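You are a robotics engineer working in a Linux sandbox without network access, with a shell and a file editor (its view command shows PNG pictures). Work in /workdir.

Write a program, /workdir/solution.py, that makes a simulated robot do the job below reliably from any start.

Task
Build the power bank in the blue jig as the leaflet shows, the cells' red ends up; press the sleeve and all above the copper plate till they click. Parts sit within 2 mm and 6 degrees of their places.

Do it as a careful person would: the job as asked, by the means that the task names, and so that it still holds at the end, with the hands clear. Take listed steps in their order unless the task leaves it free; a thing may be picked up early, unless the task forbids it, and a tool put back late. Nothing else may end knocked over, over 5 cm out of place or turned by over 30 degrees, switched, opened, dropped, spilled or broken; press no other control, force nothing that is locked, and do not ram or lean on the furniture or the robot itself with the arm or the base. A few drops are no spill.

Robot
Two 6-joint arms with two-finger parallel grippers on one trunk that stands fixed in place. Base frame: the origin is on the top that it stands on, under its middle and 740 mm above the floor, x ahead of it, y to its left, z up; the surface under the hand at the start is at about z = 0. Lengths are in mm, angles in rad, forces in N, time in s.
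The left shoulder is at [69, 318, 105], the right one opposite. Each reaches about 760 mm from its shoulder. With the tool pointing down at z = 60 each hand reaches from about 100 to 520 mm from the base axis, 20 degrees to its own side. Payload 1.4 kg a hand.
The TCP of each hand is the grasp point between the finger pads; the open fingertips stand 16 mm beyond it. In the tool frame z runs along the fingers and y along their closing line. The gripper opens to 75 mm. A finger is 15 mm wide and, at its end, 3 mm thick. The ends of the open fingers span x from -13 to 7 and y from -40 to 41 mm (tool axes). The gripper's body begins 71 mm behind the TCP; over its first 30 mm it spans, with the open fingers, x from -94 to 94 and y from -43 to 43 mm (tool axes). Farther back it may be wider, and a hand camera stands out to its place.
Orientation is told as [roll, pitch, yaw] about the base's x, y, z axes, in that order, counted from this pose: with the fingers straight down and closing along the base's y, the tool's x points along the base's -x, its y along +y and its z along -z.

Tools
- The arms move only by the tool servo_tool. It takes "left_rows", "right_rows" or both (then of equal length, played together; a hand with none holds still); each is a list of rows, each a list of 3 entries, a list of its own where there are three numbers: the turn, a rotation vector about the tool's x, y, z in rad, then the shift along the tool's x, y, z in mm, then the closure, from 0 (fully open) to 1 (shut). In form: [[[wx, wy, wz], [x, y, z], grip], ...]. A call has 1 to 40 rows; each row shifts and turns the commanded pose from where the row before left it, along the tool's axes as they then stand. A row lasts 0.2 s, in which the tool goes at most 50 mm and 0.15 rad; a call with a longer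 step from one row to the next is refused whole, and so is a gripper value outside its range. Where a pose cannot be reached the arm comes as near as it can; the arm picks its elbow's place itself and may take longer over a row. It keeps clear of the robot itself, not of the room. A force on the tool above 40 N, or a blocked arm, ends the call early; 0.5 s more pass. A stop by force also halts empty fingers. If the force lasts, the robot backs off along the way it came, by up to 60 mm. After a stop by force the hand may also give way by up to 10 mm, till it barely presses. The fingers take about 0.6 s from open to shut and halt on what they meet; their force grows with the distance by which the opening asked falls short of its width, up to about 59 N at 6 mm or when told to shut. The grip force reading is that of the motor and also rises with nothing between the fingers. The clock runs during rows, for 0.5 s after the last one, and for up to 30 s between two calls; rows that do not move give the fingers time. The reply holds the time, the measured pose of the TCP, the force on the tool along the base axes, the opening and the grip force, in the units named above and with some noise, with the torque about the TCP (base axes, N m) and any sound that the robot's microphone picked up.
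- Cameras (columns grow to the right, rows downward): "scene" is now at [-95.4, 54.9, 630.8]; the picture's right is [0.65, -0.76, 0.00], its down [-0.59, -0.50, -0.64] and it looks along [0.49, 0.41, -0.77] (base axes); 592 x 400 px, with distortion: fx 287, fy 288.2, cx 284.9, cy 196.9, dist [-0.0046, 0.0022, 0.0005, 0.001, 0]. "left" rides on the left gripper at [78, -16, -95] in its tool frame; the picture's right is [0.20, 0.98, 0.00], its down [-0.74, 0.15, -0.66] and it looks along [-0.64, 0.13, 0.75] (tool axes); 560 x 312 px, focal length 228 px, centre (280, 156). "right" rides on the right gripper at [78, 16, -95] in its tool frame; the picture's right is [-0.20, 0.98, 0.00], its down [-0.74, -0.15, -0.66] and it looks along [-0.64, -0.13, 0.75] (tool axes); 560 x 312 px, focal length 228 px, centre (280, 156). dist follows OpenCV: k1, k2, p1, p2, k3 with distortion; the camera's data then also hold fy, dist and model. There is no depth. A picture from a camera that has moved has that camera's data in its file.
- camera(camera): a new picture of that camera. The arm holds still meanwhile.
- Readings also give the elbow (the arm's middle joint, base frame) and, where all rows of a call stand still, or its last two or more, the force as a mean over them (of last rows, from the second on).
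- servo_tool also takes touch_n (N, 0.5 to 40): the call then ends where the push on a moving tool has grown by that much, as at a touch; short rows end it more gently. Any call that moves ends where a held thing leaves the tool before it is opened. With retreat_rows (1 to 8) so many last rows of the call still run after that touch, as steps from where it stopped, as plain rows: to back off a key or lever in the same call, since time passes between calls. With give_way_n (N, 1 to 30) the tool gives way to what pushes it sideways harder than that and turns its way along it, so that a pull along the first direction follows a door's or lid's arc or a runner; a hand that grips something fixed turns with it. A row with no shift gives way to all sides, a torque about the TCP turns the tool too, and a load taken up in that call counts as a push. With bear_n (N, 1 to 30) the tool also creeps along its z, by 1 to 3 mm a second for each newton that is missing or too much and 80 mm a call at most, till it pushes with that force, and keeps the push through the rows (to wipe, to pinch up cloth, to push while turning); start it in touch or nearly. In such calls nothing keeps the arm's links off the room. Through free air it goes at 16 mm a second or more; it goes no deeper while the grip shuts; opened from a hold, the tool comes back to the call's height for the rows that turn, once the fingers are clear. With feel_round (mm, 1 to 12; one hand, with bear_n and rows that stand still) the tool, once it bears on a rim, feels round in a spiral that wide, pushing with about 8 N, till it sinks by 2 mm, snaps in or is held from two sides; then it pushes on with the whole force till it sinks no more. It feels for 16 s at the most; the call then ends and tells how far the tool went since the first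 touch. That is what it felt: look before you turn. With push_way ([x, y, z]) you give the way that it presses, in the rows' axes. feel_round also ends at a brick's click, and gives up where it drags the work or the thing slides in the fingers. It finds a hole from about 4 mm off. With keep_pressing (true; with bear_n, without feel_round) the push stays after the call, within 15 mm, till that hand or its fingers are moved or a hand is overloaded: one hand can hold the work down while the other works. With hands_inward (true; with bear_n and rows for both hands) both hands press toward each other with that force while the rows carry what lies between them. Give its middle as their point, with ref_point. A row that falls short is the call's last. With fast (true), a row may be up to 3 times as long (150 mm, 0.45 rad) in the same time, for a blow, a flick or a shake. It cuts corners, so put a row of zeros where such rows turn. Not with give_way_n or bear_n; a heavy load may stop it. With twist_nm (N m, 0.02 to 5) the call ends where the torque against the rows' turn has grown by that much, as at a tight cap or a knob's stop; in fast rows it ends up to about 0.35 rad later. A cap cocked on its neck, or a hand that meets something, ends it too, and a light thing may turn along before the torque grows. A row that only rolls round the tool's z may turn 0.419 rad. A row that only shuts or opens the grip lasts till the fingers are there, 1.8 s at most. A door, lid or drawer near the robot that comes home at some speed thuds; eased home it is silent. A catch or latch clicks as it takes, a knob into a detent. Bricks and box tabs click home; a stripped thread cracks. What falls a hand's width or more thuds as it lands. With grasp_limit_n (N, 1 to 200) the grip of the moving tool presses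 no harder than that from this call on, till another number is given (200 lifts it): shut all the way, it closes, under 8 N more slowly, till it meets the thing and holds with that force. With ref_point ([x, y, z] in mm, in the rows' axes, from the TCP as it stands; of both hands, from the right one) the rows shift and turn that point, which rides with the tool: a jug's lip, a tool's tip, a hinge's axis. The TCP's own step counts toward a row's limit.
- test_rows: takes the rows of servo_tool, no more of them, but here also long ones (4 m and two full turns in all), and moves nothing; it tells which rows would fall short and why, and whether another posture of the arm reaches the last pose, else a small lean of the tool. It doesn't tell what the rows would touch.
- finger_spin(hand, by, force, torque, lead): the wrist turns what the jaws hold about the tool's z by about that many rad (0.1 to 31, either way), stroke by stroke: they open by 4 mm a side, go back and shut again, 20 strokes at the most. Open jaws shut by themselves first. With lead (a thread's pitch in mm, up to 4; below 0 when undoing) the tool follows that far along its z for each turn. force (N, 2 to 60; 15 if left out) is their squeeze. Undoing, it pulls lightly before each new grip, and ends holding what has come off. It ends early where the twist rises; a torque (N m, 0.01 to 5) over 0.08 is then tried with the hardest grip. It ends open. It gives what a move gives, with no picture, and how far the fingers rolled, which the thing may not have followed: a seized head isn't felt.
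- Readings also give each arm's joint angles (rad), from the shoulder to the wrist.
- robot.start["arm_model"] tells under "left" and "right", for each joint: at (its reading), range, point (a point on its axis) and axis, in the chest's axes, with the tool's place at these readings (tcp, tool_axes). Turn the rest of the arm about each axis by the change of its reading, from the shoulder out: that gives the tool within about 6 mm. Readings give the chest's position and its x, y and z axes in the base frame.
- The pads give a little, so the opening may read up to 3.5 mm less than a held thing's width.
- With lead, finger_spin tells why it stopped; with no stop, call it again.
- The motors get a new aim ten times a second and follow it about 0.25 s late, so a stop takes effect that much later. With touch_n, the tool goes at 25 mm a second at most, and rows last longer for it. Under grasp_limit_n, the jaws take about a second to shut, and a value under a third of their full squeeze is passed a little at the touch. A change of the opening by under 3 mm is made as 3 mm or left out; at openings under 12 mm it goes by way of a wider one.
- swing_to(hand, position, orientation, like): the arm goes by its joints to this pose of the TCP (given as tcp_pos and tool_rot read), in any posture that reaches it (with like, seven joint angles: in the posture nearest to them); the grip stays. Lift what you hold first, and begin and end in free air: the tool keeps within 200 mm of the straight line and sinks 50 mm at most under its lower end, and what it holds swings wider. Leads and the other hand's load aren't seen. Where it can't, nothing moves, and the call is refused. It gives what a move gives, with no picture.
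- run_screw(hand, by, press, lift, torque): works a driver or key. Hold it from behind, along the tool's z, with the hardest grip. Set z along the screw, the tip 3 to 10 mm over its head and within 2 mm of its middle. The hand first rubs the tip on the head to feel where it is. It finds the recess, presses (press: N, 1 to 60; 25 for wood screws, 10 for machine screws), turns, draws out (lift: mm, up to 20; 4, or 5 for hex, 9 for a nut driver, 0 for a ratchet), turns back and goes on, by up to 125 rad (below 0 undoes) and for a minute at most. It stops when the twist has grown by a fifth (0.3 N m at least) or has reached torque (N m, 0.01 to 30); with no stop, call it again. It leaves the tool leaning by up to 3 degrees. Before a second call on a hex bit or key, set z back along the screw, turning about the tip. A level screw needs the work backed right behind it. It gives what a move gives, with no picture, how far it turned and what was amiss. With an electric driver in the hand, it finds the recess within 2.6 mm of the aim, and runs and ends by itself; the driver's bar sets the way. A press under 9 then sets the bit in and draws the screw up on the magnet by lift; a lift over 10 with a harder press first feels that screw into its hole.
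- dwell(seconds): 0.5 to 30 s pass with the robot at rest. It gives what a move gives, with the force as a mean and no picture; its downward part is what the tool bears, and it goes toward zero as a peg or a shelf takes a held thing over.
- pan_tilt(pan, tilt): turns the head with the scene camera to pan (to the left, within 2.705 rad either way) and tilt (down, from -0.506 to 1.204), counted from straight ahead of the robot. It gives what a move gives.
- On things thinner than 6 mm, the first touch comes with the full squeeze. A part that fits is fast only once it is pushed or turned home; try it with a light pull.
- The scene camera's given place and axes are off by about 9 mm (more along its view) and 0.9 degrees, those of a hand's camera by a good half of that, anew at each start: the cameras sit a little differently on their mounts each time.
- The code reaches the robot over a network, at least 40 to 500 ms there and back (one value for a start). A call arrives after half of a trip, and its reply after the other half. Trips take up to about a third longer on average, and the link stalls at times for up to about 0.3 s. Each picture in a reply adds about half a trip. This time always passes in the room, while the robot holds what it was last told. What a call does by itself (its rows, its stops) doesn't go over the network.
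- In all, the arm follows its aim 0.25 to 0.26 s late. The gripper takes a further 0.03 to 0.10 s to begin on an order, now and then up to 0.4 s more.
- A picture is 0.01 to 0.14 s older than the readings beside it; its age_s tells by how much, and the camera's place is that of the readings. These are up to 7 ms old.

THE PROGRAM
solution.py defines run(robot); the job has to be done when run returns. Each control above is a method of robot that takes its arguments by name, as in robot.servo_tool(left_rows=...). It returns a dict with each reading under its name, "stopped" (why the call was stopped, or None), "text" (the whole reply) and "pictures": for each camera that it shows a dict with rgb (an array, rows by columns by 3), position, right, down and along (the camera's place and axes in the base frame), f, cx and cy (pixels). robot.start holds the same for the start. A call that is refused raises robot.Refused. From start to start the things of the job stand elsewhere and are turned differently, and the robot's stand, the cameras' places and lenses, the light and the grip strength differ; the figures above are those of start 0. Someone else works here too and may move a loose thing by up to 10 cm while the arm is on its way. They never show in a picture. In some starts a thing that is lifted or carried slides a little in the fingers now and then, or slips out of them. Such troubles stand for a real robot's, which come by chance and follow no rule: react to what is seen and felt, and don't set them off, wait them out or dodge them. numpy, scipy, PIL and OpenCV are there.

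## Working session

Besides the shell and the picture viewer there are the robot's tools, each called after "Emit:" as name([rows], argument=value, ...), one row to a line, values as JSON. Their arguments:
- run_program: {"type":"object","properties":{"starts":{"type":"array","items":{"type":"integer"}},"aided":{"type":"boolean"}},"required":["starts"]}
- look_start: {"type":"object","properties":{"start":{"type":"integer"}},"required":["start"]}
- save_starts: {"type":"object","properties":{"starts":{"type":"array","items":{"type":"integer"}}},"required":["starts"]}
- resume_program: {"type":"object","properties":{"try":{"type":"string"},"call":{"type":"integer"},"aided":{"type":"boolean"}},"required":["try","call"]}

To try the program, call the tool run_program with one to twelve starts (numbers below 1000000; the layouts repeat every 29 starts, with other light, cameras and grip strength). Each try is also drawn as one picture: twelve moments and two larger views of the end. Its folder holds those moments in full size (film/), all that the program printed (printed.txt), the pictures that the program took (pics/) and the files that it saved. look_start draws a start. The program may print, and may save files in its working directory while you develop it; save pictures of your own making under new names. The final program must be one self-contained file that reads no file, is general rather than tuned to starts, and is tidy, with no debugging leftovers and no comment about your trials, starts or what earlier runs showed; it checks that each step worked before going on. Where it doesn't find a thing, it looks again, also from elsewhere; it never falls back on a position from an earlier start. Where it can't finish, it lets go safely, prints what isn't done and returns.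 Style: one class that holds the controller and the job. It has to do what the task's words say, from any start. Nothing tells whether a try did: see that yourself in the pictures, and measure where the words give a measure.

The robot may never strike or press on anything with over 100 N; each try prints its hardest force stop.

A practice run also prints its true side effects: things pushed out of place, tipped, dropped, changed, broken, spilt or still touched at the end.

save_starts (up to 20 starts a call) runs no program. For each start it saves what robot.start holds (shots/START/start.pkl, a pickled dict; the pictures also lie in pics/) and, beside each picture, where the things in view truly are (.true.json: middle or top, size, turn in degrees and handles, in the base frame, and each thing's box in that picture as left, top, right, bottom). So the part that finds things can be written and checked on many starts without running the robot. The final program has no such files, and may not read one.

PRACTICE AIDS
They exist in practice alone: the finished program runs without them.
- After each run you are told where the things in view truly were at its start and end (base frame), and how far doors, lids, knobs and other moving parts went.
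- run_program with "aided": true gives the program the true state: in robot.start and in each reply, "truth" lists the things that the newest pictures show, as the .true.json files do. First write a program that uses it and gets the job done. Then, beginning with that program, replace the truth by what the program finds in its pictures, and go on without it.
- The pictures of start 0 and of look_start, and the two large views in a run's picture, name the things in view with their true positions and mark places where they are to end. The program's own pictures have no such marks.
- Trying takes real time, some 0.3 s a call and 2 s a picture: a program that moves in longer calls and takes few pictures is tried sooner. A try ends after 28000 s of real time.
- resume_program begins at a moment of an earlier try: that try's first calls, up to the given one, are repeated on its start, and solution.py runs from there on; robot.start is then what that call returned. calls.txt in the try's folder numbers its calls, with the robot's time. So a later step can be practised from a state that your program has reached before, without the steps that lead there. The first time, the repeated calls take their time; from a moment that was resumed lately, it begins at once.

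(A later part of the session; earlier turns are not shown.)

```bash
cd /workdir; ls; wc -l src/*.py
```

```text
dev
pics
runs
shots
solution.py
src
start0
tools
view
   108 src/00_head.py
   121 src/05_shapes.py
    21 src/08_class.py
   157 src/10_arms.py
   368 src/20_vision.py
   235 src/30_motion.py
   423 src/40_survey.py
   152 src/45_plan.py
   275 src/50_hands.py
    61 src/60_job.py
     3 src/90_run.py
  1924 total
```

```bash
cd /workdir; cat src/00_head.py src/05_shapes.py src/08_class.py
```

```text
"""Builds the power bank in the blue jig, as its leaflet shows.

The arms' readings are some degrees off, so the program first calibrates each arm on
pictures of the jig. From then on it finds every part by fitting a model of its edges
to the hand camera's picture, and guides part and seat together by the same means.
Lengths are in mm, angles in rad, poses are 4 x 4 matrices in the base frame.
"""
import itertools
from types import SimpleNamespace as Record

import cv2
import numpy as np
from scipy.spatial.transform import Rotation

X, Y, Z = np.eye(3)
DOWN = np.diag([-1.0, 1.0, -1.0])
SIDE = {"left": -1, "right": 1}
JOINT_LOW = np.array([-2.583, -1.535, 0.035, -1.535, 0.035, -2.059])
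JOINT_HIGH = np.array([3.019, 2.059, 3.054, 1.535, 3.106, 2.059])
LINKS = np.array([[20, 0, 0], [0, 0, 264], [-60, 0, 245], [0, 0, 74], [0, 0, 0], [44, 0, 166.35]])
# An arm's errors: six joint offsets, four joints' sag under the hand, the whole arm's shift,
# the camera's turn and the camera's shift.
ERRORS = 19
ERROR_MEAN = np.r_[np.zeros(6), np.radians([0.12, 0, 0.5, 0.5]), np.zeros(9)]
ERROR_SPREAD = np.r_[np.radians([1.5, 1.5, 1.5, 3, 2.5, 2.5, 0.1, 0.1, 0.15, 0.25]), 13, 10, 8,
                     np.radians([0.5] * 3), 5, 5, 5]
JOINT_PLAY = np.radians([0.11, 0.08, 0.08, 0.1, 0.1, 0.1])
PARK = np.array([0, -0.45, 1.05, 1.3, 1.57, 0])
CRUISE = 80  # above every loose thing
FRICTION = np.radians(0.2)  # by which a joint trails its command
STIFFNESS = np.array([80, 80, 80, 10, 10, 10]) * 1000  # N mm to the rad


def turn(vector):
    return cv2.Rodrigues(np.asarray(vector, float))[0]


def turn_of(matrix):
    return Rotation.from_matrix(matrix[:3, :3]).as_rotvec()


def pose(place=(0, 0, 0), axes=np.eye(3)):
    matrix = np.eye(4)
    matrix[:3, :3], matrix[:3, 3] = axes, place
    return matrix


def flat(x, y, z=0.0, yaw=0.0):
    return pose((x, y, z), turn(Z * yaw))


def raised(matrix, height):
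    return pose(Z * height) @ matrix


def inverse(matrix):
    return pose(-matrix[:3, :3].T @ matrix[:3, 3], matrix[:3, :3].T)


def carry(matrix, points):
    return np.asarray(points) @ matrix[:3, :3].T + matrix[:3, 3]


def nudge(matrix, twist):
    """Turns a pose about its own origin by twist[:3] and shifts it by twist[3:]."""
    return pose(matrix[:3, 3] + twist[3:], turn(twist[:3]) @ matrix[:3, :3])


def gap(first, second):
    """The twist that nudges the first pose onto the second."""
    return np.r_[turn_of(second[:3, :3] @ first[:3, :3].T), second[:3, 3] - first[:3, 3]]


def yaw_of(matrix):
    return np.arctan2(matrix[1, 0], matrix[0, 0])


def wrap(angle, period=2 * np.pi):
    return (angle + period / 2) % period - period / 2


def norm(vectors):
    return np.sqrt(np.einsum("...i,...i", vectors, vectors, dtype=float))


def unit(vectors):
    return vectors / (norm(vectors)[..., None] + 1e-12)


def spread(tilt, yaw, across, height):
    """Covariance of a twist, from standard deviations in degrees and mm."""
    return np.diag(np.r_[np.radians([tilt, tilt, yaw]), across, across, height] ** 2)


def block(colour, length, width, low, high, x=0.0, y=0.0, corner=0.0, kind="solid"):
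    """One layer of a shape: a rounded rectangle that is solid, a hole or only a mark."""
    return Record(colour=colour, length=length, width=width, low=low, high=high, x=x, y=y,
                  corner=corner, kind=kind)


def disc(colour, diameter, low, high, x=0.0, y=0.0, kind="solid"):
    return block(colour, diameter, diameter, low, high, x, y, diameter / 2, kind)


def mirrored(x, y):
    return sorted({(a * x, b * y) for a in (-1, 1) for b in (-1, 1)})


# Colours as ranges of log(red / green), log(blue / green) and log brightness against the table.
COLOURS = {
    "blue": ((-0.75, -0.13), (0.10, 0.60), (-1.5, 0.7)),
    "print": ((-0.60, -0.06), (0.04, 0.45), (-1.5, 0.7)),
    "orange": ((0.42, 1.30), (-1.30, -0.33), (-1.5, 0.6)),
    "copper": ((0.31, 1.00), (-0.90, -0.28), (-1.2, 0.6)),
    "green": ((-1.80, -0.22), (-0.65, -0.08), (-1.6, 0.5)),
    "red": ((0.45, 1.80), (-0.25, 0.25), (-2.2, 0.5)),
    "cyan": ((-1.20, -0.20), (-0.02, 0.30), (-0.6, 1.0)),
    "glass": ((-1.10, 0.15), (-0.15, 0.40), (-3.0, 0.1)),
    "black": ((-0.15, 0.22), (-0.22, 0.20), (-3.0, -0.55)),
    "grey": ((-0.05, 0.07), (-0.07, 0.08), (-1.4, 0.6)),
    "white": ((-0.08, 0.15), (-0.18, 0.08), (0.25, 1.5)),
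    "steel": ((-0.12, 0.20), (-0.22, 0.12), (-0.8, 1.5)),
    "yellow": ((-0.05, 0.35), (-1.20, -0.25), (-0.6, 1.5)),
    "slate": ((-0.12, 0.10), (-0.12, 0.15), (-2.0, -0.1)),
    "wood": ((0.10, 0.32), (-0.48, -0.18), (-1.0, 0.6)),
    "paper": ((0.0, 0.14), (-0.18, 0.0), (0.15, 1.5)),
    "glint": ((-0.30, 0.20), (-0.60, 0.25), (0.22, 3.0)),
    "finger": ((-0.20, 0.35), (-0.30, 0.20), (-3.0, -0.40)),
}
# The least tint, the sum of the first two, of colours that differ from the mat by little else.
TINTS = {"grey": -0.035, "paper": -0.05, "white": -0.075, "glint": -0.085}
COLOUR_TABLE = np.array([ranges + ((TINTS.get(name, -9), 9),) for name, ranges in COLOURS.items()], np.float32)
NEUTRAL = ("black", "grey", "white", "glint")
GRID = 4  # cells of a height map to the mm
SPACING = 1.6  # between the samples of an edge
SURE = 0.5  # the proof that settles a thing
LEAFLET_LEAN = 0.52
BLEED = 0.25  # pixels by which blur may swell or shrink an outline
EDGE = 0.07  # the contrast at which an edge counts by half

# A finger's sections from the tip up: z, front x, back x, inner and outer y from the pad's plane.
FINGER = np.array([[16, 7, -4.9, 0, 2.8], [-10.5, 6.9, -28.2, 0.7, 7.6], [-42, 7, -57.3, 3, 20.6],
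                   [-60, 7.5, -90, 3.5, 24], [-71, 8, -94, 3.5, 24]])
TIP = np.array([1.0, 0, 16])  # midway between the fingertips
# Balls that cover the rest of the hand: centre in the tool frame and radius.
PALM = np.array([(x, y, -88, 20) for x in (-74, -42, -10) for y in (-42, -14, 14, 42)]
                + [(78, -14, -95, 19), (78, 14, -95, 19), (40, 0, -110, 22), (0, 0, -120, 25),
                   (-44, 0, -125, 40), (-44, 0, -166, 42)])

# Each shape stands on z = 0 with its length along x.
SHAPES = {
    "jig": [block("blue", 134.5, 78.0, 0, 10.5, corner=5.0)]
    + [block("blue", 16.0, 4.4, 10.5, 13.5, x, y) for x, y in mirrored(47.1, 31.2)]
    + [block("blue", 4.4, 16.0, 10.5, 13.5, x, y) for x, y in mirrored(53.1, 25.1)]
    + [disc("steel", 5.4, 11.7, 11.7, x, y, "mark") for x, y in mirrored(62.2, 33.2)],
    "bottom cap": [block("orange", 100, 56, 0, 6.0, corner=3.8),
                   block("orange", 90.0, 46.0, 2.3, 6.0, kind="hole")]
    + [block("orange", 2.2, 47.0, 6.0, 10.2, x, y) for x, y in mirrored(46.1, 0)]
    + [block("orange", 28.0, 2.2, 6.0, 10.2, x, y) for x, y in mirrored(31.0, 24.1)],
    "spring plate": [block("white", 89.0, 45.0, 0, 1.0, corner=2)]
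    + [disc("steel", 11.0, 1.5, 1.5, x, y, "mark") for x, y in mirrored(10.8, 10.8) + mirrored(32.4, 10.8)],
    "cell frame": [block("black", 89.0, 45.3, 0, 38.0, corner=1.3)]
    + [disc("black", 19.1, 0, 38.0, x, y, "hole") for x, y in mirrored(10.8, 10.8) + mirrored(32.4, 10.8)]
    + [disc("black", 4.8, 38.0, 73, x, y) for x, y in mirrored(21.6, 0)],
    "cell": [disc("green", 17.8, 0, 65), disc("red", 13.7, 65, 65, kind="mark"),
             disc("steel", 8.0, 65, 65, kind="mark")],
    "sleeve": [block("grey", 100, 56, 0, 62.0, corner=3.9), block("grey", 94.4, 50.4, 62.0, 65.0),
               block("grey", 90.5, 46.5, 0, 65.0, kind="hole")],
    "copper plate": [block("copper", 88.7, 44.7, 0, 1.3, corner=1), block("black", 24.0, 19.9, 1.3, 7.0)]
    + [disc("copper", 5.5, 0, 1.3, x, y, "hole") for x, y in mirrored(21.6, 0)]
    + [disc("steel", 6.9, 1.3, 1.3, x, y, "mark") for x, y in mirrored(32.4, 10.8)]
    + [block("black", 5.4, 20.0, 1.3, 7.0, x, y) for x, y in mirrored(37.8, 0)]
    + [block("black", 2.3, 20.0, 1.3, 9.0, x, y) for x, y in mirrored(42.0, 0)]
    + [block("black", 8.0, 2.3, 1.3, 9.0, x, y) for x, y in mirrored(32.1, 21.5)],
    "board": [block("print", 80, 40, 0, 1.6, corner=2)]
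    + [block("steel", size + wall, size + wall, 1.6, 4.0, x, y, kind=kind)
       for size, x, y in ((21.3, -25.1, 0), (14.3, 5.1, 8.1), (11.3, 11.1, -10.0))
       for wall, kind in ((1.7, "solid"), (0, "hole"))]
    + [block("steel", 5.3, 12.8, 1.6, 10.0, 30.7, y) for y in (-8.0, 8.0)],
    "top cap": [block("orange", 100, 56, 0, 25.0, corner=3.8),
                disc("orange", 22.0, 23, 25.0, -25.1, 0, "hole"),
                disc("orange", 14.9, 23, 25.0, 5.1, 8.2, "hole"),
                disc("orange", 11.9, 23, 25.0, 11.1, -9.9, "hole"),
                block("orange", 8.1, 31.2, 23, 25.0, 30.8, 0, kind="hole")],
    "port cover": [block("black", 13.0, 35.0, 5.5, 8.0, corner=3.0), block("black", 7.4, 30.4, 0, 5.5)],
    "indicator": [disc("black", 20.0, 0, 12.0), disc("cyan", 15.6, 12.0, 12.0, kind="mark"),
                  disc("glass", 11.2, 12.0, 12.0, kind="mark")],
    "torch": [disc("steel", 13.0, 0, 12.0), disc("yellow", 7.0, 12.0, 12.0, kind="mark")],
    "button": [disc("red", 10.0, 0, 14.0)],
    "rack": [block("wood", 180.0, 88.0, 0, 20.0)]
    + [disc("wood", 20.1, 2, 20.0, x, y, "hole") for x, y in mirrored(23.0, 23.0) + mirrored(69.0, 23.0)],
    "tray": [block("wood", 180.0, 220.0, 0, 8.0)],
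    "foot": [block("slate", 70.0, 200.0, 0, 3.0, corner=6.0)]
    + [disc("slate", 6.2, 0, 3.0, x, y, "hole") for x, y in mirrored(20, 50) + mirrored(20, 90)],
    "post": [disc("finger", 84, 0, 400)],
}



def kind_of(turns, level, cues, width, tip, on, seat, entry, click=False):
    """What the job needs to know of a part.

    turns: in how many ways round it fits (0: any); level: the height at which it is kept;
    cues: colour, height and size of the patches that give it away;
    width: across which it is held; tip: the fingertips' height on it;
    on, seat: the part that guides it and its place on that; entry: how deep it is guided."""
    return Record(turns=turns, level=level, cues=cues, width=width, tip=tip, on=on, seat=seat,
                  entry=entry, click=click)


# The parts in the order of the leaflet.
PARTS = {
    "bottom cap": kind_of(2, 0, [("orange", 4, 75)], 56, 1.5, "jig", (0, 0, 12.0), 3.5),
    "spring plate": kind_of(2, 16, [("white", 1, 62)], 45, -1.5, "bottom cap", (0, 0, 2.5), 7.7),
    "cell frame": kind_of(2, 0, [("black", 25, 80)], 45.3, 20, "bottom cap", (0, 0, 3.7), 6.5),
    "cell": kind_of(0, 0, [("red", 65, 9), ("green", 32, 30)], 18.3, 53, "cell frame", (0, 0, 3.4), 34.6),
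    "sleeve": kind_of(2, 0, [("grey", 35, 85)], 56, 40, "bottom cap", (0, 0, 6.0), 4.2, True),
    "copper plate": kind_of(2, 16, [("copper", 1, 50)], 44.7, -1.5, "cell frame", (0, 0, 68.4), 5.5),
    "board": kind_of(1, 16, [("blue", 2, 45)], 40, -1.5, "copper plate", (0, 0, 7.0), 2.0, True),
    "button": kind_of(0, 0, [("red", 7, 12)], 10, 5, "board", (11.1, -10, 1.6), 2.4, True),
    "torch": kind_of(0, 0, [("glint", 12, 10)], 13, 4.5, "board", (5.1, 8.1, 1.6), 2.4, True),
    "indicator": kind_of(0, 0, [("cyan", 12, 9), ("black", 7, 18)], 20, 4.5, "board", (-25.1, 0, 1.6), 2.4, True),
    "top cap": kind_of(1, 0, [("orange", 18, 80)], 56, 9, "sleeve", (0, 0, 62.0), 3.6, True),
    "port cover": kind_of(2, 16, [("black", 7, 22)], 13, 4.0, "top cap", (30.8, 0, 19.5), 5.5, True),
}
HOLES = [(x, y, 0) for x in (-32.4, -10.8, 10.8, 32.4) for y in (10.8, -10.8)]  # of the cell frame
BEARERS = ("jig", "bottom cap", "rack", "tray", "foot")  # on which small parts may lie
GRIP = 55
PUSHES = (8, 14, 20, 25, 30)
class PowerBank:
    """The controller of both arms and the job that they do."""

    def __init__(self, robot):
        self.robot = robot
        self.chance = np.random.default_rng(0)
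        self.models = {name: self.model_of(layers) for name, layers in SHAPES.items()}
        self.skin = self.finger_points()
        self.arms = {name: Record(name=name, base=np.array([60.0, -300 * side, 0]), errors=ERROR_MEAN.copy(),
                                  slot=ERRORS * (side > 0), sag=np.zeros(6), slack=np.zeros(6),
                                  grip=0.0, held=None, last=None, studied=False)
                     for name, side in SIDE.items()}
        self.casts, self.views, self.sightings, self.things, self.walls = {}, [], [], [], []
        self.count, self.jig, self.doubt = 0, None, np.diag(np.tile(ERROR_SPREAD, 2) ** 2)
        self.busy, self.table, self.interest = None, np.zeros((0, 3)), np.zeros(0)
        self.stack, self.failures, self.clicks = [], [], 0
        self.read(robot.start)
        for name, arm in self.arms.items():
            self.lose_track(arm)
            arm.mount = inverse(arm.told) @ self.view_of(name, robot.start["pictures"][name]).told
```

```bash
cd /workdir; cat src/10_arms.py src/30_motion.py
```

```text
    # ------------------------------------------------------------------ arms

    @staticmethod
    def chain(arm, joints):
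        """Where an arm's joints are, their axes, and the pose of its tool."""
        side = SIDE[arm.name]
        place, axes, points, ways = np.array([60.0, -300 * side, 105]), np.eye(3), [], []
        for angle, axis, link in zip(joints - (0, 0, 0, 0, np.pi / 2, 0),
                                     (side * Z, Y, Y, Y, side * X, side * Z), LINKS):
            points.append(place)
            ways.append(axes @ axis)
            axes = axes @ turn(axis * angle)
            place = place + axes @ link
        return np.array(points), np.array(ways), pose(place, axes)

    @staticmethod
    def joints_for(arm, tool):
        """The joint angles that put an ideal arm's tool at a pose; None if it is too far."""
        side = SIDE[arm.name]
        wrist = tool[:3, 3] - tool[:3, :3] @ LINKS[5] - (60, -300 * side, 105)
        heading = np.arctan2(wrist[1], wrist[0])
        axes = turn(-Z * heading) @ tool[:3, :3]
        pitch = np.arctan2(axes[0, 2], axes[2, 2]) % (2 * np.pi)
        out, up = norm(wrist[:2]) - 20 - 74 * np.sin(pitch), wrist[2] - 74 * np.cos(pitch)
        upper, fore = norm(LINKS[1:3])
        cosine = (out ** 2 + up ** 2 - upper ** 2 - fore ** 2) / (2 * upper * fore)
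        if abs(cosine) > 1:
            return None
        bend = np.arccos(cosine)
        shoulder = np.arctan2(out, up) - np.arctan2(fore * np.sin(bend), upper + fore * cosine)
        elbow = bend + np.arctan2(60, 245)
        return np.array([side * heading, shoulder, elbow, pitch - shoulder - elbow,
                         np.pi / 2 - side * np.arcsin(axes[1, 2]), side * np.arctan2(axes[1, 0], axes[1, 1])])

    def loads(self, arm, joints):
        """The levers, in dm, with which the hand's weight pulls on the second to fifth joint."""
        points, ways, tool = self.chain(arm, joints)
        return (np.cross(carry(tool, (-19, 0, -100)) - points, -Z) * ways).sum(1)[1:5] / 100

    def errors_at(self, arm, joints):
        return arm.errors[:6] + np.r_[0, arm.errors[6:10] * self.loads(arm, joints), 0]

    def true_chain(self, arm, joints):
        """The joints' places and axes and the tool's pose as they truly are at these readings."""
        points, ways, tool = self.chain(arm, joints + self.errors_at(arm, joints))
        return points + arm.errors[10:13], ways, pose(arm.errors[10:13]) @ tool

    def tool_at(self, arm, joints):
        return self.true_chain(arm, joints)[2]

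    def reach(self, arm, tool, margin=0.05):
        """The readings at which the tool truly has this pose; None beyond the joints' range."""
        true = self.joints_for(arm, pose(-arm.errors[10:13]) @ tool)
        if true is None or (true < JOINT_LOW).any() or (true > JOINT_HIGH).any():
            return None
        joints = true - self.errors_at(arm, true - arm.errors[:6])
        return joints if min((joints - JOINT_LOW).min(), (JOINT_HIGH - joints).min()) > margin else None

    @staticmethod
    def mount_of(arm):
        return nudge(arm.mount, arm.errors[13:])

    def place_view(self, view):
        """Gives a hand camera's view its pose by what is now known of the arm's errors."""
        arm = self.arms[view.camera]
        view.tool = self.tool_at(arm, view.joints)
        view.pose = view.tool @ self.mount_of(arm)

    def levers(self, arm, joints, origin):
        """The twist about an origin that each of the arm's errors gives to what its camera sees."""
        points, ways, tool = self.true_chain(arm, joints)
        by_joint = np.c_[ways, np.cross(ways, origin - points)]
        axes, eye = tool[:3, :3].T, carry(tool, self.mount_of(arm)[:3, 3])
        return np.vstack([by_joint, by_joint[1:5] * self.loads(arm, joints)[:, None], np.eye(6)[3:],
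                          np.c_[axes, np.cross(axes, origin - eye)], np.c_[np.zeros((3, 3)), axes]]).T

    def play_in(self, arm, joints, origin):
        """The covariance of what no calibration explains, as a twist about an origin."""
        levers = self.levers(arm, joints, origin)[:, :6] * JOINT_PLAY
        return levers @ levers.T + spread(0.1, 0.1, 0.3, 0.3)

    def doubt_in(self, view, thing):
        """The covariance of the twist from where a view should show a thing to where it does."""
        arm, origin = self.arms[view.camera], thing.pose[:3, 3]
        slopes, columns = self.levers(arm, view.joints, origin), arm.slot + np.arange(ERRORS)
        if thing.slot:
            slopes, columns = np.c_[slopes, -np.eye(6)[:, 2:]], np.r_[columns, thing.slot + np.arange(4)]
        own = spread(thing.wobble, 0.3, 0.3, 0.1) if thing.slot or thing.free < 1 else spread(thing.wobble, 5 + 4 * thing.wobble, 10 if thing.built else 2.5, thing.loft)
        return slopes @ self.doubt[np.ix_(columns, columns)] @ slopes.T + self.play_in(arm, view.joints, origin) + own

    def note(self, view, thing, found):
        """Keeps a fit of a thing at rest, or with None of the fingers, for the calibration."""
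        doubt = np.linalg.inv(found.weight + np.linalg.inv(spread(30, 100, 100, 100)))
        doubt += spread(max(thing.wobble, 0.2), 0.2, 0.2, 0.2) if thing else spread(0.3, 0.3, 0.3, 0.5)
        if not view.seen:
            self.sightings.append(Record(arm=self.arms[view.camera], joints=view.joints, seen=view.seen))
        view.seen.append(Record(thing=thing, local=inverse(view.pose) @ found.pose, weight=np.linalg.inv(doubt),
                                trust=1.0))

    def equations(self, sighting):
        """One picture's share of the normal equations, with the arm's play in it taken out."""
        arm = sighting.arm
        tool = self.tool_at(arm, sighting.joints)
        camera, levers = tool @ self.mount_of(arm), self.levers(arm, sighting.joints, tool[:3, 3])
        count = len(sighting.seen)
        slopes, misses = np.zeros((count, 6, 6 + ERRORS + 4 * count)), np.zeros((count, 6))
        columns = list(arm.slot + np.arange(ERRORS))
        for index, seen in enumerate(sighting.seen):
            place, shift = camera @ seen.local, np.eye(6)
            shift[3:, :3] = np.cross(place[:3, 3] - tool[:3, 3], np.eye(3))
            if seen.thing:
                slopes[index, :, :6 + ERRORS] = np.c_[shift, shift @ levers]
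                slopes[index, 2:, 6 + ERRORS + 4 * index:][:, :4] = -np.eye(4)
            else:
                slopes[index, :, ERRORS:6 + ERRORS] = shift @ levers[:, -6:]
            misses[index] = gap(place, seen.thing.pose if seen.thing else tool)
            columns += list((seen.thing.slot if seen.thing else 0) + np.arange(4))
        weights = np.array([seen.weight for seen in sighting.seen])
        weighed = slopes.transpose(0, 2, 1) @ weights * np.array([seen.trust for seen in sighting.seen])[:, None, None]
        normal, pull = (weighed @ slopes).sum(0), (weighed @ misses[..., None]).sum(0)[:, 0]
        play = np.linalg.inv(normal[:6, :6] + np.linalg.inv(self.play_in(arm, sighting.joints, tool[:3, 3])))
        for seen, rest, weight in zip(sighting.seen, misses - slopes[..., :6] @ play @ pull[:6], weights):
            seen.misfit = rest @ weight @ rest
        return (np.array(columns), normal[6:, 6:] - normal[6:, :6] @ play @ normal[:6, 6:],
                pull[6:] - normal[6:, :6] @ play @ pull[:6])

    def calibrate(self, rounds=2):
        """Finds the arms' errors and the things' places that best explain all sightings."""
        for sighting in self.sightings:
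            sighting.seen[:] = [seen for seen in sighting.seen if not seen.thing or seen.thing.proof >= 0]
        self.sightings = [sighting for sighting in self.sightings if sighting.seen]
        all_seen = [seen for sighting in self.sightings for seen in sighting.seen]
        things = list({seen.thing.number: seen.thing for seen in all_seen if seen.thing}.values())
        for thing in self.things:
            thing.slot = None
        for index, thing in enumerate(things):
            thing.slot = 2 * ERRORS + 4 * index
        prior = np.r_[ERROR_SPREAD, ERROR_SPREAD, np.ravel([(thing.free / 100, thing.free, thing.free, thing.loft) for thing in things])] ** -2.0
        back = inverse(self.jig.pose)
        for number in range(rounds):
            normal = np.diag(prior)
            pull = prior * np.r_[np.ravel([ERROR_MEAN - arm.errors for arm in self.arms.values()]),
                                 np.ravel([(0, 0, 0, thing.level - thing.pose[2, 3]) for thing in things])]
            for columns, own_normal, own_pull in map(self.equations, self.sightings):
                np.add.at(normal, np.ix_(columns, columns), own_normal)
                np.add.at(pull, columns, own_pull)
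            self.doubt = np.linalg.inv(normal)
            step = self.doubt @ pull
            for arm in self.arms.values():
                arm.errors = arm.errors + step[arm.slot:][:ERRORS]
            for thing in things:
                thing.pose = nudge(thing.pose, np.r_[0, 0, step[thing.slot:][:4]])
            for seen in all_seen if number else []:
                seen.trust = 1 / (1 + seen.misfit / 15)
        for thing in self.stack[1:]:
            thing.pose = self.jig.pose @ back @ thing.pose

    # ------------------------------------------------------------------ room

    @staticmethod
    def boxes_of(layers):
        """A shape as boxes: pose, half sizes, corner radius. A wide hollow leaves four walls."""
        hollow = [k for k in layers if k.kind == "hole" and k.length > 60 and k.low > 0]
        solids = [k for k in layers if k.kind == "solid"]
        for hole in hollow:
            body = solids.pop(0)
            end, side = (body.length - hole.length) / 2, (body.width - hole.width) / 2
            solids += [block("", end, body.width, 0, body.high, x) for x, _ in mirrored((body.length - end) / 2, 0)]
            solids += [block("", body.length, side, 0, body.high, 0, y) for _, y in mirrored(0, (body.width - side) / 2)]
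        return [(pose((k.x, k.y, (k.low + k.high) / 2)), np.array([k.length, k.width, k.high - k.low]) / 2, k.corner)
                for k in solids]

    @staticmethod
    def rod(start, end, radius):
        along = unit(end - start)
        across = unit(np.cross(along, (0.1, 0.9, 0.4)))
        place = pose((start + end) / 2, np.c_[across, np.cross(along, across), along])
        return place, np.array([radius, radius, norm(end - start) / 2 + radius]), radius

    def body_of(self, arm):
        """Boxes round an arm while it is parked."""
        points, _, tool = self.true_chain(arm, PARK)
        return [self.rod(points[k], points[k + 1], 48) for k in (1, 2, 3)] + [
            (tool @ pose((-20, 0, -135)), np.array([75, 75, 75]), 20),
            (tool @ pose((75, 0, -100)), np.array([25, 35, 25]), 0),
            (tool @ pose((-25, 0, -25)), np.array([35, 55, 42]), 0)]

    def fixtures(self, arm):
        """Boxes for the mast, the arms' posts, the other arm, the wall and the leaflets."""
        boxes = [(pose((0, 0, 350)), (35, 35, 350), 35), (pose((0, 0, 8)), (55, 55, 14), 55)] + self.walls
        for other in self.arms.values():
            boxes += [(pose(other.base + Z * 22), (38, 38, 22), 38), (pose(other.base + Z * 100), (52, 52, 58), 45)]
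            boxes += [] if other is arm else self.body_of(other)
        return boxes

    @staticmethod
    def boxes(boxes):
        places, halves, corners = (np.array(column, float) for column in zip(*boxes))
        return Record(backs=np.linalg.inv(places), halves=halves, corners=corners)

    def obstacles(self, arm, skip=()):
        """All that an arm has to keep off, but for the table, as arrays for `distances`."""
        return self.boxes(self.fixtures(arm) + [(thing.pose @ place, half, corner) for thing in self.things if thing not in skip
                                                for place, half, corner in self.models[thing.name].boxes])

    @staticmethod
    def measure(boxes, points, chosen=slice(None)):
        """The signed distance of each point (columns) from each box (rows)."""
        backs, corners = boxes.backs[chosen], boxes.corners[chosen, None]
        beyond = np.abs(points @ backs[:, :3, :3].transpose(0, 2, 1) + backs[:, None, :3, 3]) - boxes.halves[chosen, None]
        long, wide, high = beyond[..., 0] + corners, beyond[..., 1] + corners, beyond[..., 2]
        side = np.hypot(np.maximum(long, 0), np.maximum(wide, 0)) + np.minimum(np.maximum(long, wide), 0) - corners
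        return np.hypot(np.maximum(side, 0), np.maximum(high, 0)) + np.minimum(np.maximum(side, high), 0)

    def distances(self, boxes, balls):
        """How near the balls (rows of centre and radius) come to each box that is in their range."""
        near = (self.measure(boxes, balls[::12, :3]) - balls[::12, 3]).min(1) < 70
        return np.r_[(self.measure(boxes, balls[:, :3], near) - balls[:, 3]).min(1, initial=99), 99]

    @staticmethod
    def finger_points():
        """Points on one finger's skin, densest at the tip."""
        points = []
        for level in (16, 13, 9, 5, 0, -5, -11, -18, -26, -34, -42, -51, -60, -69):
            front, back, inner, outer = (np.interp(-level, -FINGER[:, 0], FINGER[:, k]) for k in range(1, 5))
            count = int((front - back) / (3.5 + (16 - level) / 7)) + 2
            points += [(x, y, level) for x in np.linspace(front, back, count) for y in (inner, outer)]
        return np.array(points)

    def balls_of(self, arm, joints, opening, load=None):
        """Balls that cover the forearm, the hand and its load, which is a name and a pose in the tool."""
        points, _, tool = self.true_chain(arm, joints)
        finger = self.skin + Y * opening / 2
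        local = [finger, finger * (1, -1, 1)] + ([carry(load[1], self.models[load[0]].skin)] if load else [])
        fine = carry(tool, np.vstack(local))
        links = np.linspace(points[2], points[3], 6)
        axis = unit(np.cross(np.cross(points[3] - points[2], points[4] - points[3]), points[4] - points[3]))
        return np.vstack([np.c_[links, np.full(6, 45)], np.c_[points[4] + np.outer((-1, 0, 1), axis) * 45, [38] * 3],
                          np.c_[carry(tool, PALM[:, :3]), PALM[:, 3]], np.c_[fine, np.zeros(len(fine))]])

    def room(self, arm, joints, boxes, floor=0.0):
        """The clearance of an arm, with its fingers and load as they are, at other readings."""
        balls = self.balls_of(arm, joints, arm.opening, arm.held)
        return min(self.distances(boxes, balls).min(), (balls[:, 2] - balls[:, 3]).min() - floor)

    def slop(self, arm):
        """How far the fingertips may be from where the calibration puts them."""
        levers = self.levers(arm, arm.joints, self.tool_at(arm, arm.joints)[:3, 3])[3:, :13]
        return 2 * np.trace(levers @ self.doubt[arm.slot:, arm.slot:][:13, :13] @ levers.T) ** 0.5

    def climb(self, arm, joints, height):
        """Readings that raise the hand till all of it is above a height, leaning it out where it must."""
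        path, tool = [joints], self.tool_at(arm, joints)
        outward = unit((tool[:3, 3] - arm.base) * (1, 1, 0))
        lean = np.r_[np.cross(outward, Z) * 0.04, -1.5 * outward]
        while True:
            balls = self.balls_of(arm, path[-1], arm.opening, arm.held)
            missing = height - (balls[:, 2] - balls[:, 3]).min()
            if missing < 1:
                return path
            tool = nudge(tool, np.r_[0, 0, 0, 0, 0, min(missing, 12)])
            leaned = (nudge(tool, lean * k) for k in range(8))
            tool = next((place for place in leaned if self.reach(arm, place, 0.01) is not None), None)
            if tool is None or len(path) > 25:
                return None
            path.append(self.reach(arm, tool, 0.01))

    @staticmethod
    def line(start, end):
        """Readings evenly spaced from one posture to another, the first left out."""
        count = int(np.abs((end - start) * (1, 1, 0.8, 0.6, 0.5, 0.5)).max() / 0.015) + 1
        return list(np.linspace(start, end, count + 1)[1:])

    def thin(self, arm, path, step):
        """As few readings of a path as keep each row under a step; the first is left out."""
        tools = [self.chain(arm, joints)[2] for joints in path]
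        kept, last = [], tools[0]
        for joints, tool, following in zip(path[1:], tools[1:], tools[2:]):
            twist = gap(last, following)
            if max(norm(twist[:3]) * 320, norm(twist[3:])) > step:
                kept, last = kept + [joints], tool
        return kept + path[1:][-1:]

    def route(self, arm, goal):
        """A free path to a posture: up, across above all loose things and down. None if there is none."""
        boxes, slop = self.obstacles(arm), min(self.slop(arm), 30)

        def free(path, margin, floor=-50.0):
            return all(self.room(arm, joints, boxes, floor) > margin for joints in path)

        for height in CRUISE + slop + np.array([12, 45, 80]):
            ends = [self.climb(arm, joints, height) for joints in (arm.joints, goal)]
            if None in ends or not all(free(end[1:], min(self.room(arm, end[0], boxes), 5) - 2) for end in ends):
                continue
            start, end = ends[0][-1], ends[1][-1]
            margin = min(6 + slop, *(self.room(arm, joints, boxes, CRUISE) - 1 for joints in (start, end)))
            for attempt in range(25):
                via = (start + end) / 2 + attempt ** 0.5 * self.chance.normal(0, 0.07, 6) * (1, 1, 1, 1, 1, 2)
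                via = np.clip(via, JOINT_LOW + 0.03, JOINT_HIGH - 0.03)
                across = self.line(start, via) + self.line(via, end)
                if free(across[::-2], margin, CRUISE):
                    up, down = self.thin(arm, ends[0], 26), self.thin(arm, ends[1][::-1], 26)
                    return up + up[-1:] + self.thin(arm, [start] + across, 42) + [end][:len(down)] + down
        return None

    # ------------------------------------------------------------------ motion

    def read(self, reply):
        for name, arm in self.arms.items():
            axes = Rotation.from_euler("xyz", reply[f"{name}_tool_rot"]).as_matrix() @ DOWN
            arm.told = pose(reply[f"{name}_tcp_pos"], axes)
            arm.joints, arm.opening = self.joints_for(arm, arm.told), reply[f"{name}_opening"]

    def servo(self, arm, orders, **options):
        """Commands a series of poses. Rows count to 0.1 mm, so each makes up for the last one's rounding."""
        rows = []
        for order in orders:
            twist = gap(arm.order, order)
            for left in range(int(max(norm(twist[:3]) / 0.148, norm(twist[3:]) / 49)) + 1, 0, -1):
                spin, shift = gap(arm.order, order).reshape(2, 3) @ arm.order[:3, :3] / left
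                rows.append([spin.round(4).tolist(), shift.round(1).tolist(), arm.grip])
                arm.order = arm.order @ pose(rows[-1][1], turn(rows[-1][0]))
        for first in range(0, len(rows), 40):
            reply = self.robot.servo_tool(**{f"{arm.name}_rows": rows[first:first + 40]}, **options)
            self.read(reply)
            self.clicks += "click" in reply["text"].lower()
            if reply["stopped"]:
                self.lose_track(arm)
                break
        return reply

    @staticmethod
    def lose_track(arm):
        """Takes the readings for the commanded pose, which is no longer known."""
        arm.order, arm.goal, arm.slack, arm.tracked, arm.trust = arm.told, arm.joints, np.zeros(6), False, 1.0

    def regain_track(self, arm):
        """Makes the commanded pose known again by naming one outright; the hand must be in free air."""
        place = arm.told[:3, 3].round(1)
        angles = Rotation.from_matrix(arm.told[:3, :3] @ DOWN).as_euler("xyz").round(3)
        try:
            reply = self.robot.swing_to(hand=arm.name, position=place.tolist(), orientation=angles.tolist(),
                                        like=np.insert(arm.joints, 2, 0).tolist())
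        except self.robot.Refused:
            return
        self.read(reply)
        self.lose_track(arm)
        if not reply["stopped"]:
            arm.order, arm.tracked = pose(place, Rotation.from_euler("xyz", angles).as_matrix() @ DOWN), True
            arm.goal, arm.sag, arm.trust = self.joints_for(arm, arm.order), np.zeros(6), 0.5

    def follow(self, arm, path, free=True, **options):
        """Plays a path of readings, with commands that lead them by the joints' friction and sag.

        The sag is learnt from paths that end in free air. Returns whether it ran to its end."""
        arm.trust = 0.5 if np.abs(path[-1] - arm.goal).max() > 0.2 else max(0.2, arm.trust / (1 + arm.trust))
        orders = []
        for joints in path:
            arm.slack = np.clip(arm.slack + 2 * (joints - arm.goal), -FRICTION, FRICTION)
            arm.goal = joints
            orders.append(self.chain(arm, joints + arm.slack + arm.sag)[2])
        if self.servo(arm, orders, **options)["stopped"]:
            return False
        arm.sag = arm.sag + free * arm.trust * np.clip(arm.goal - arm.joints, -0.02, 0.02)
        return True

    def glide(self, arm, tool, step=10.0, **options):
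        """Takes the tool straight to a true pose; False if that is out of reach or it is stopped."""
        start = self.tool_at(arm, arm.goal)
        twist = gap(start, tool)
        count = int(max(norm(twist[:3]) * 150, norm(twist[3:])) / step) + 1
        path = [self.reach(arm, nudge(start, twist * k / count), 0.0) for k in range(1, count + 1)]
        return all(joints is not None for joints in path) and self.follow(arm, path, **options)

    def set_fingers(self, arm, opening, **options):
        arm.grip = float(np.clip(1 - opening / 75, 0, 1))
        return self.servo(arm, [arm.order], **options)

    def travel(self, arm, goal):
        """Takes the arm to a posture by a free path; False if there is none or it is stopped."""
        path = self.route(arm, goal)
        if path is None or not self.follow(arm, path):
            return False
        if not arm.tracked:
            self.regain_track(arm)
        return True

    def park(self, arm):
        if np.abs(arm.joints - PARK).max() > 0.05 and not (arm.studied and self.travel(arm, PARK)):
            self.follow(arm, self.thin(arm, [arm.joints] + self.line(arm.joints, PARK), 42))
            self.regain_track(arm)
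```

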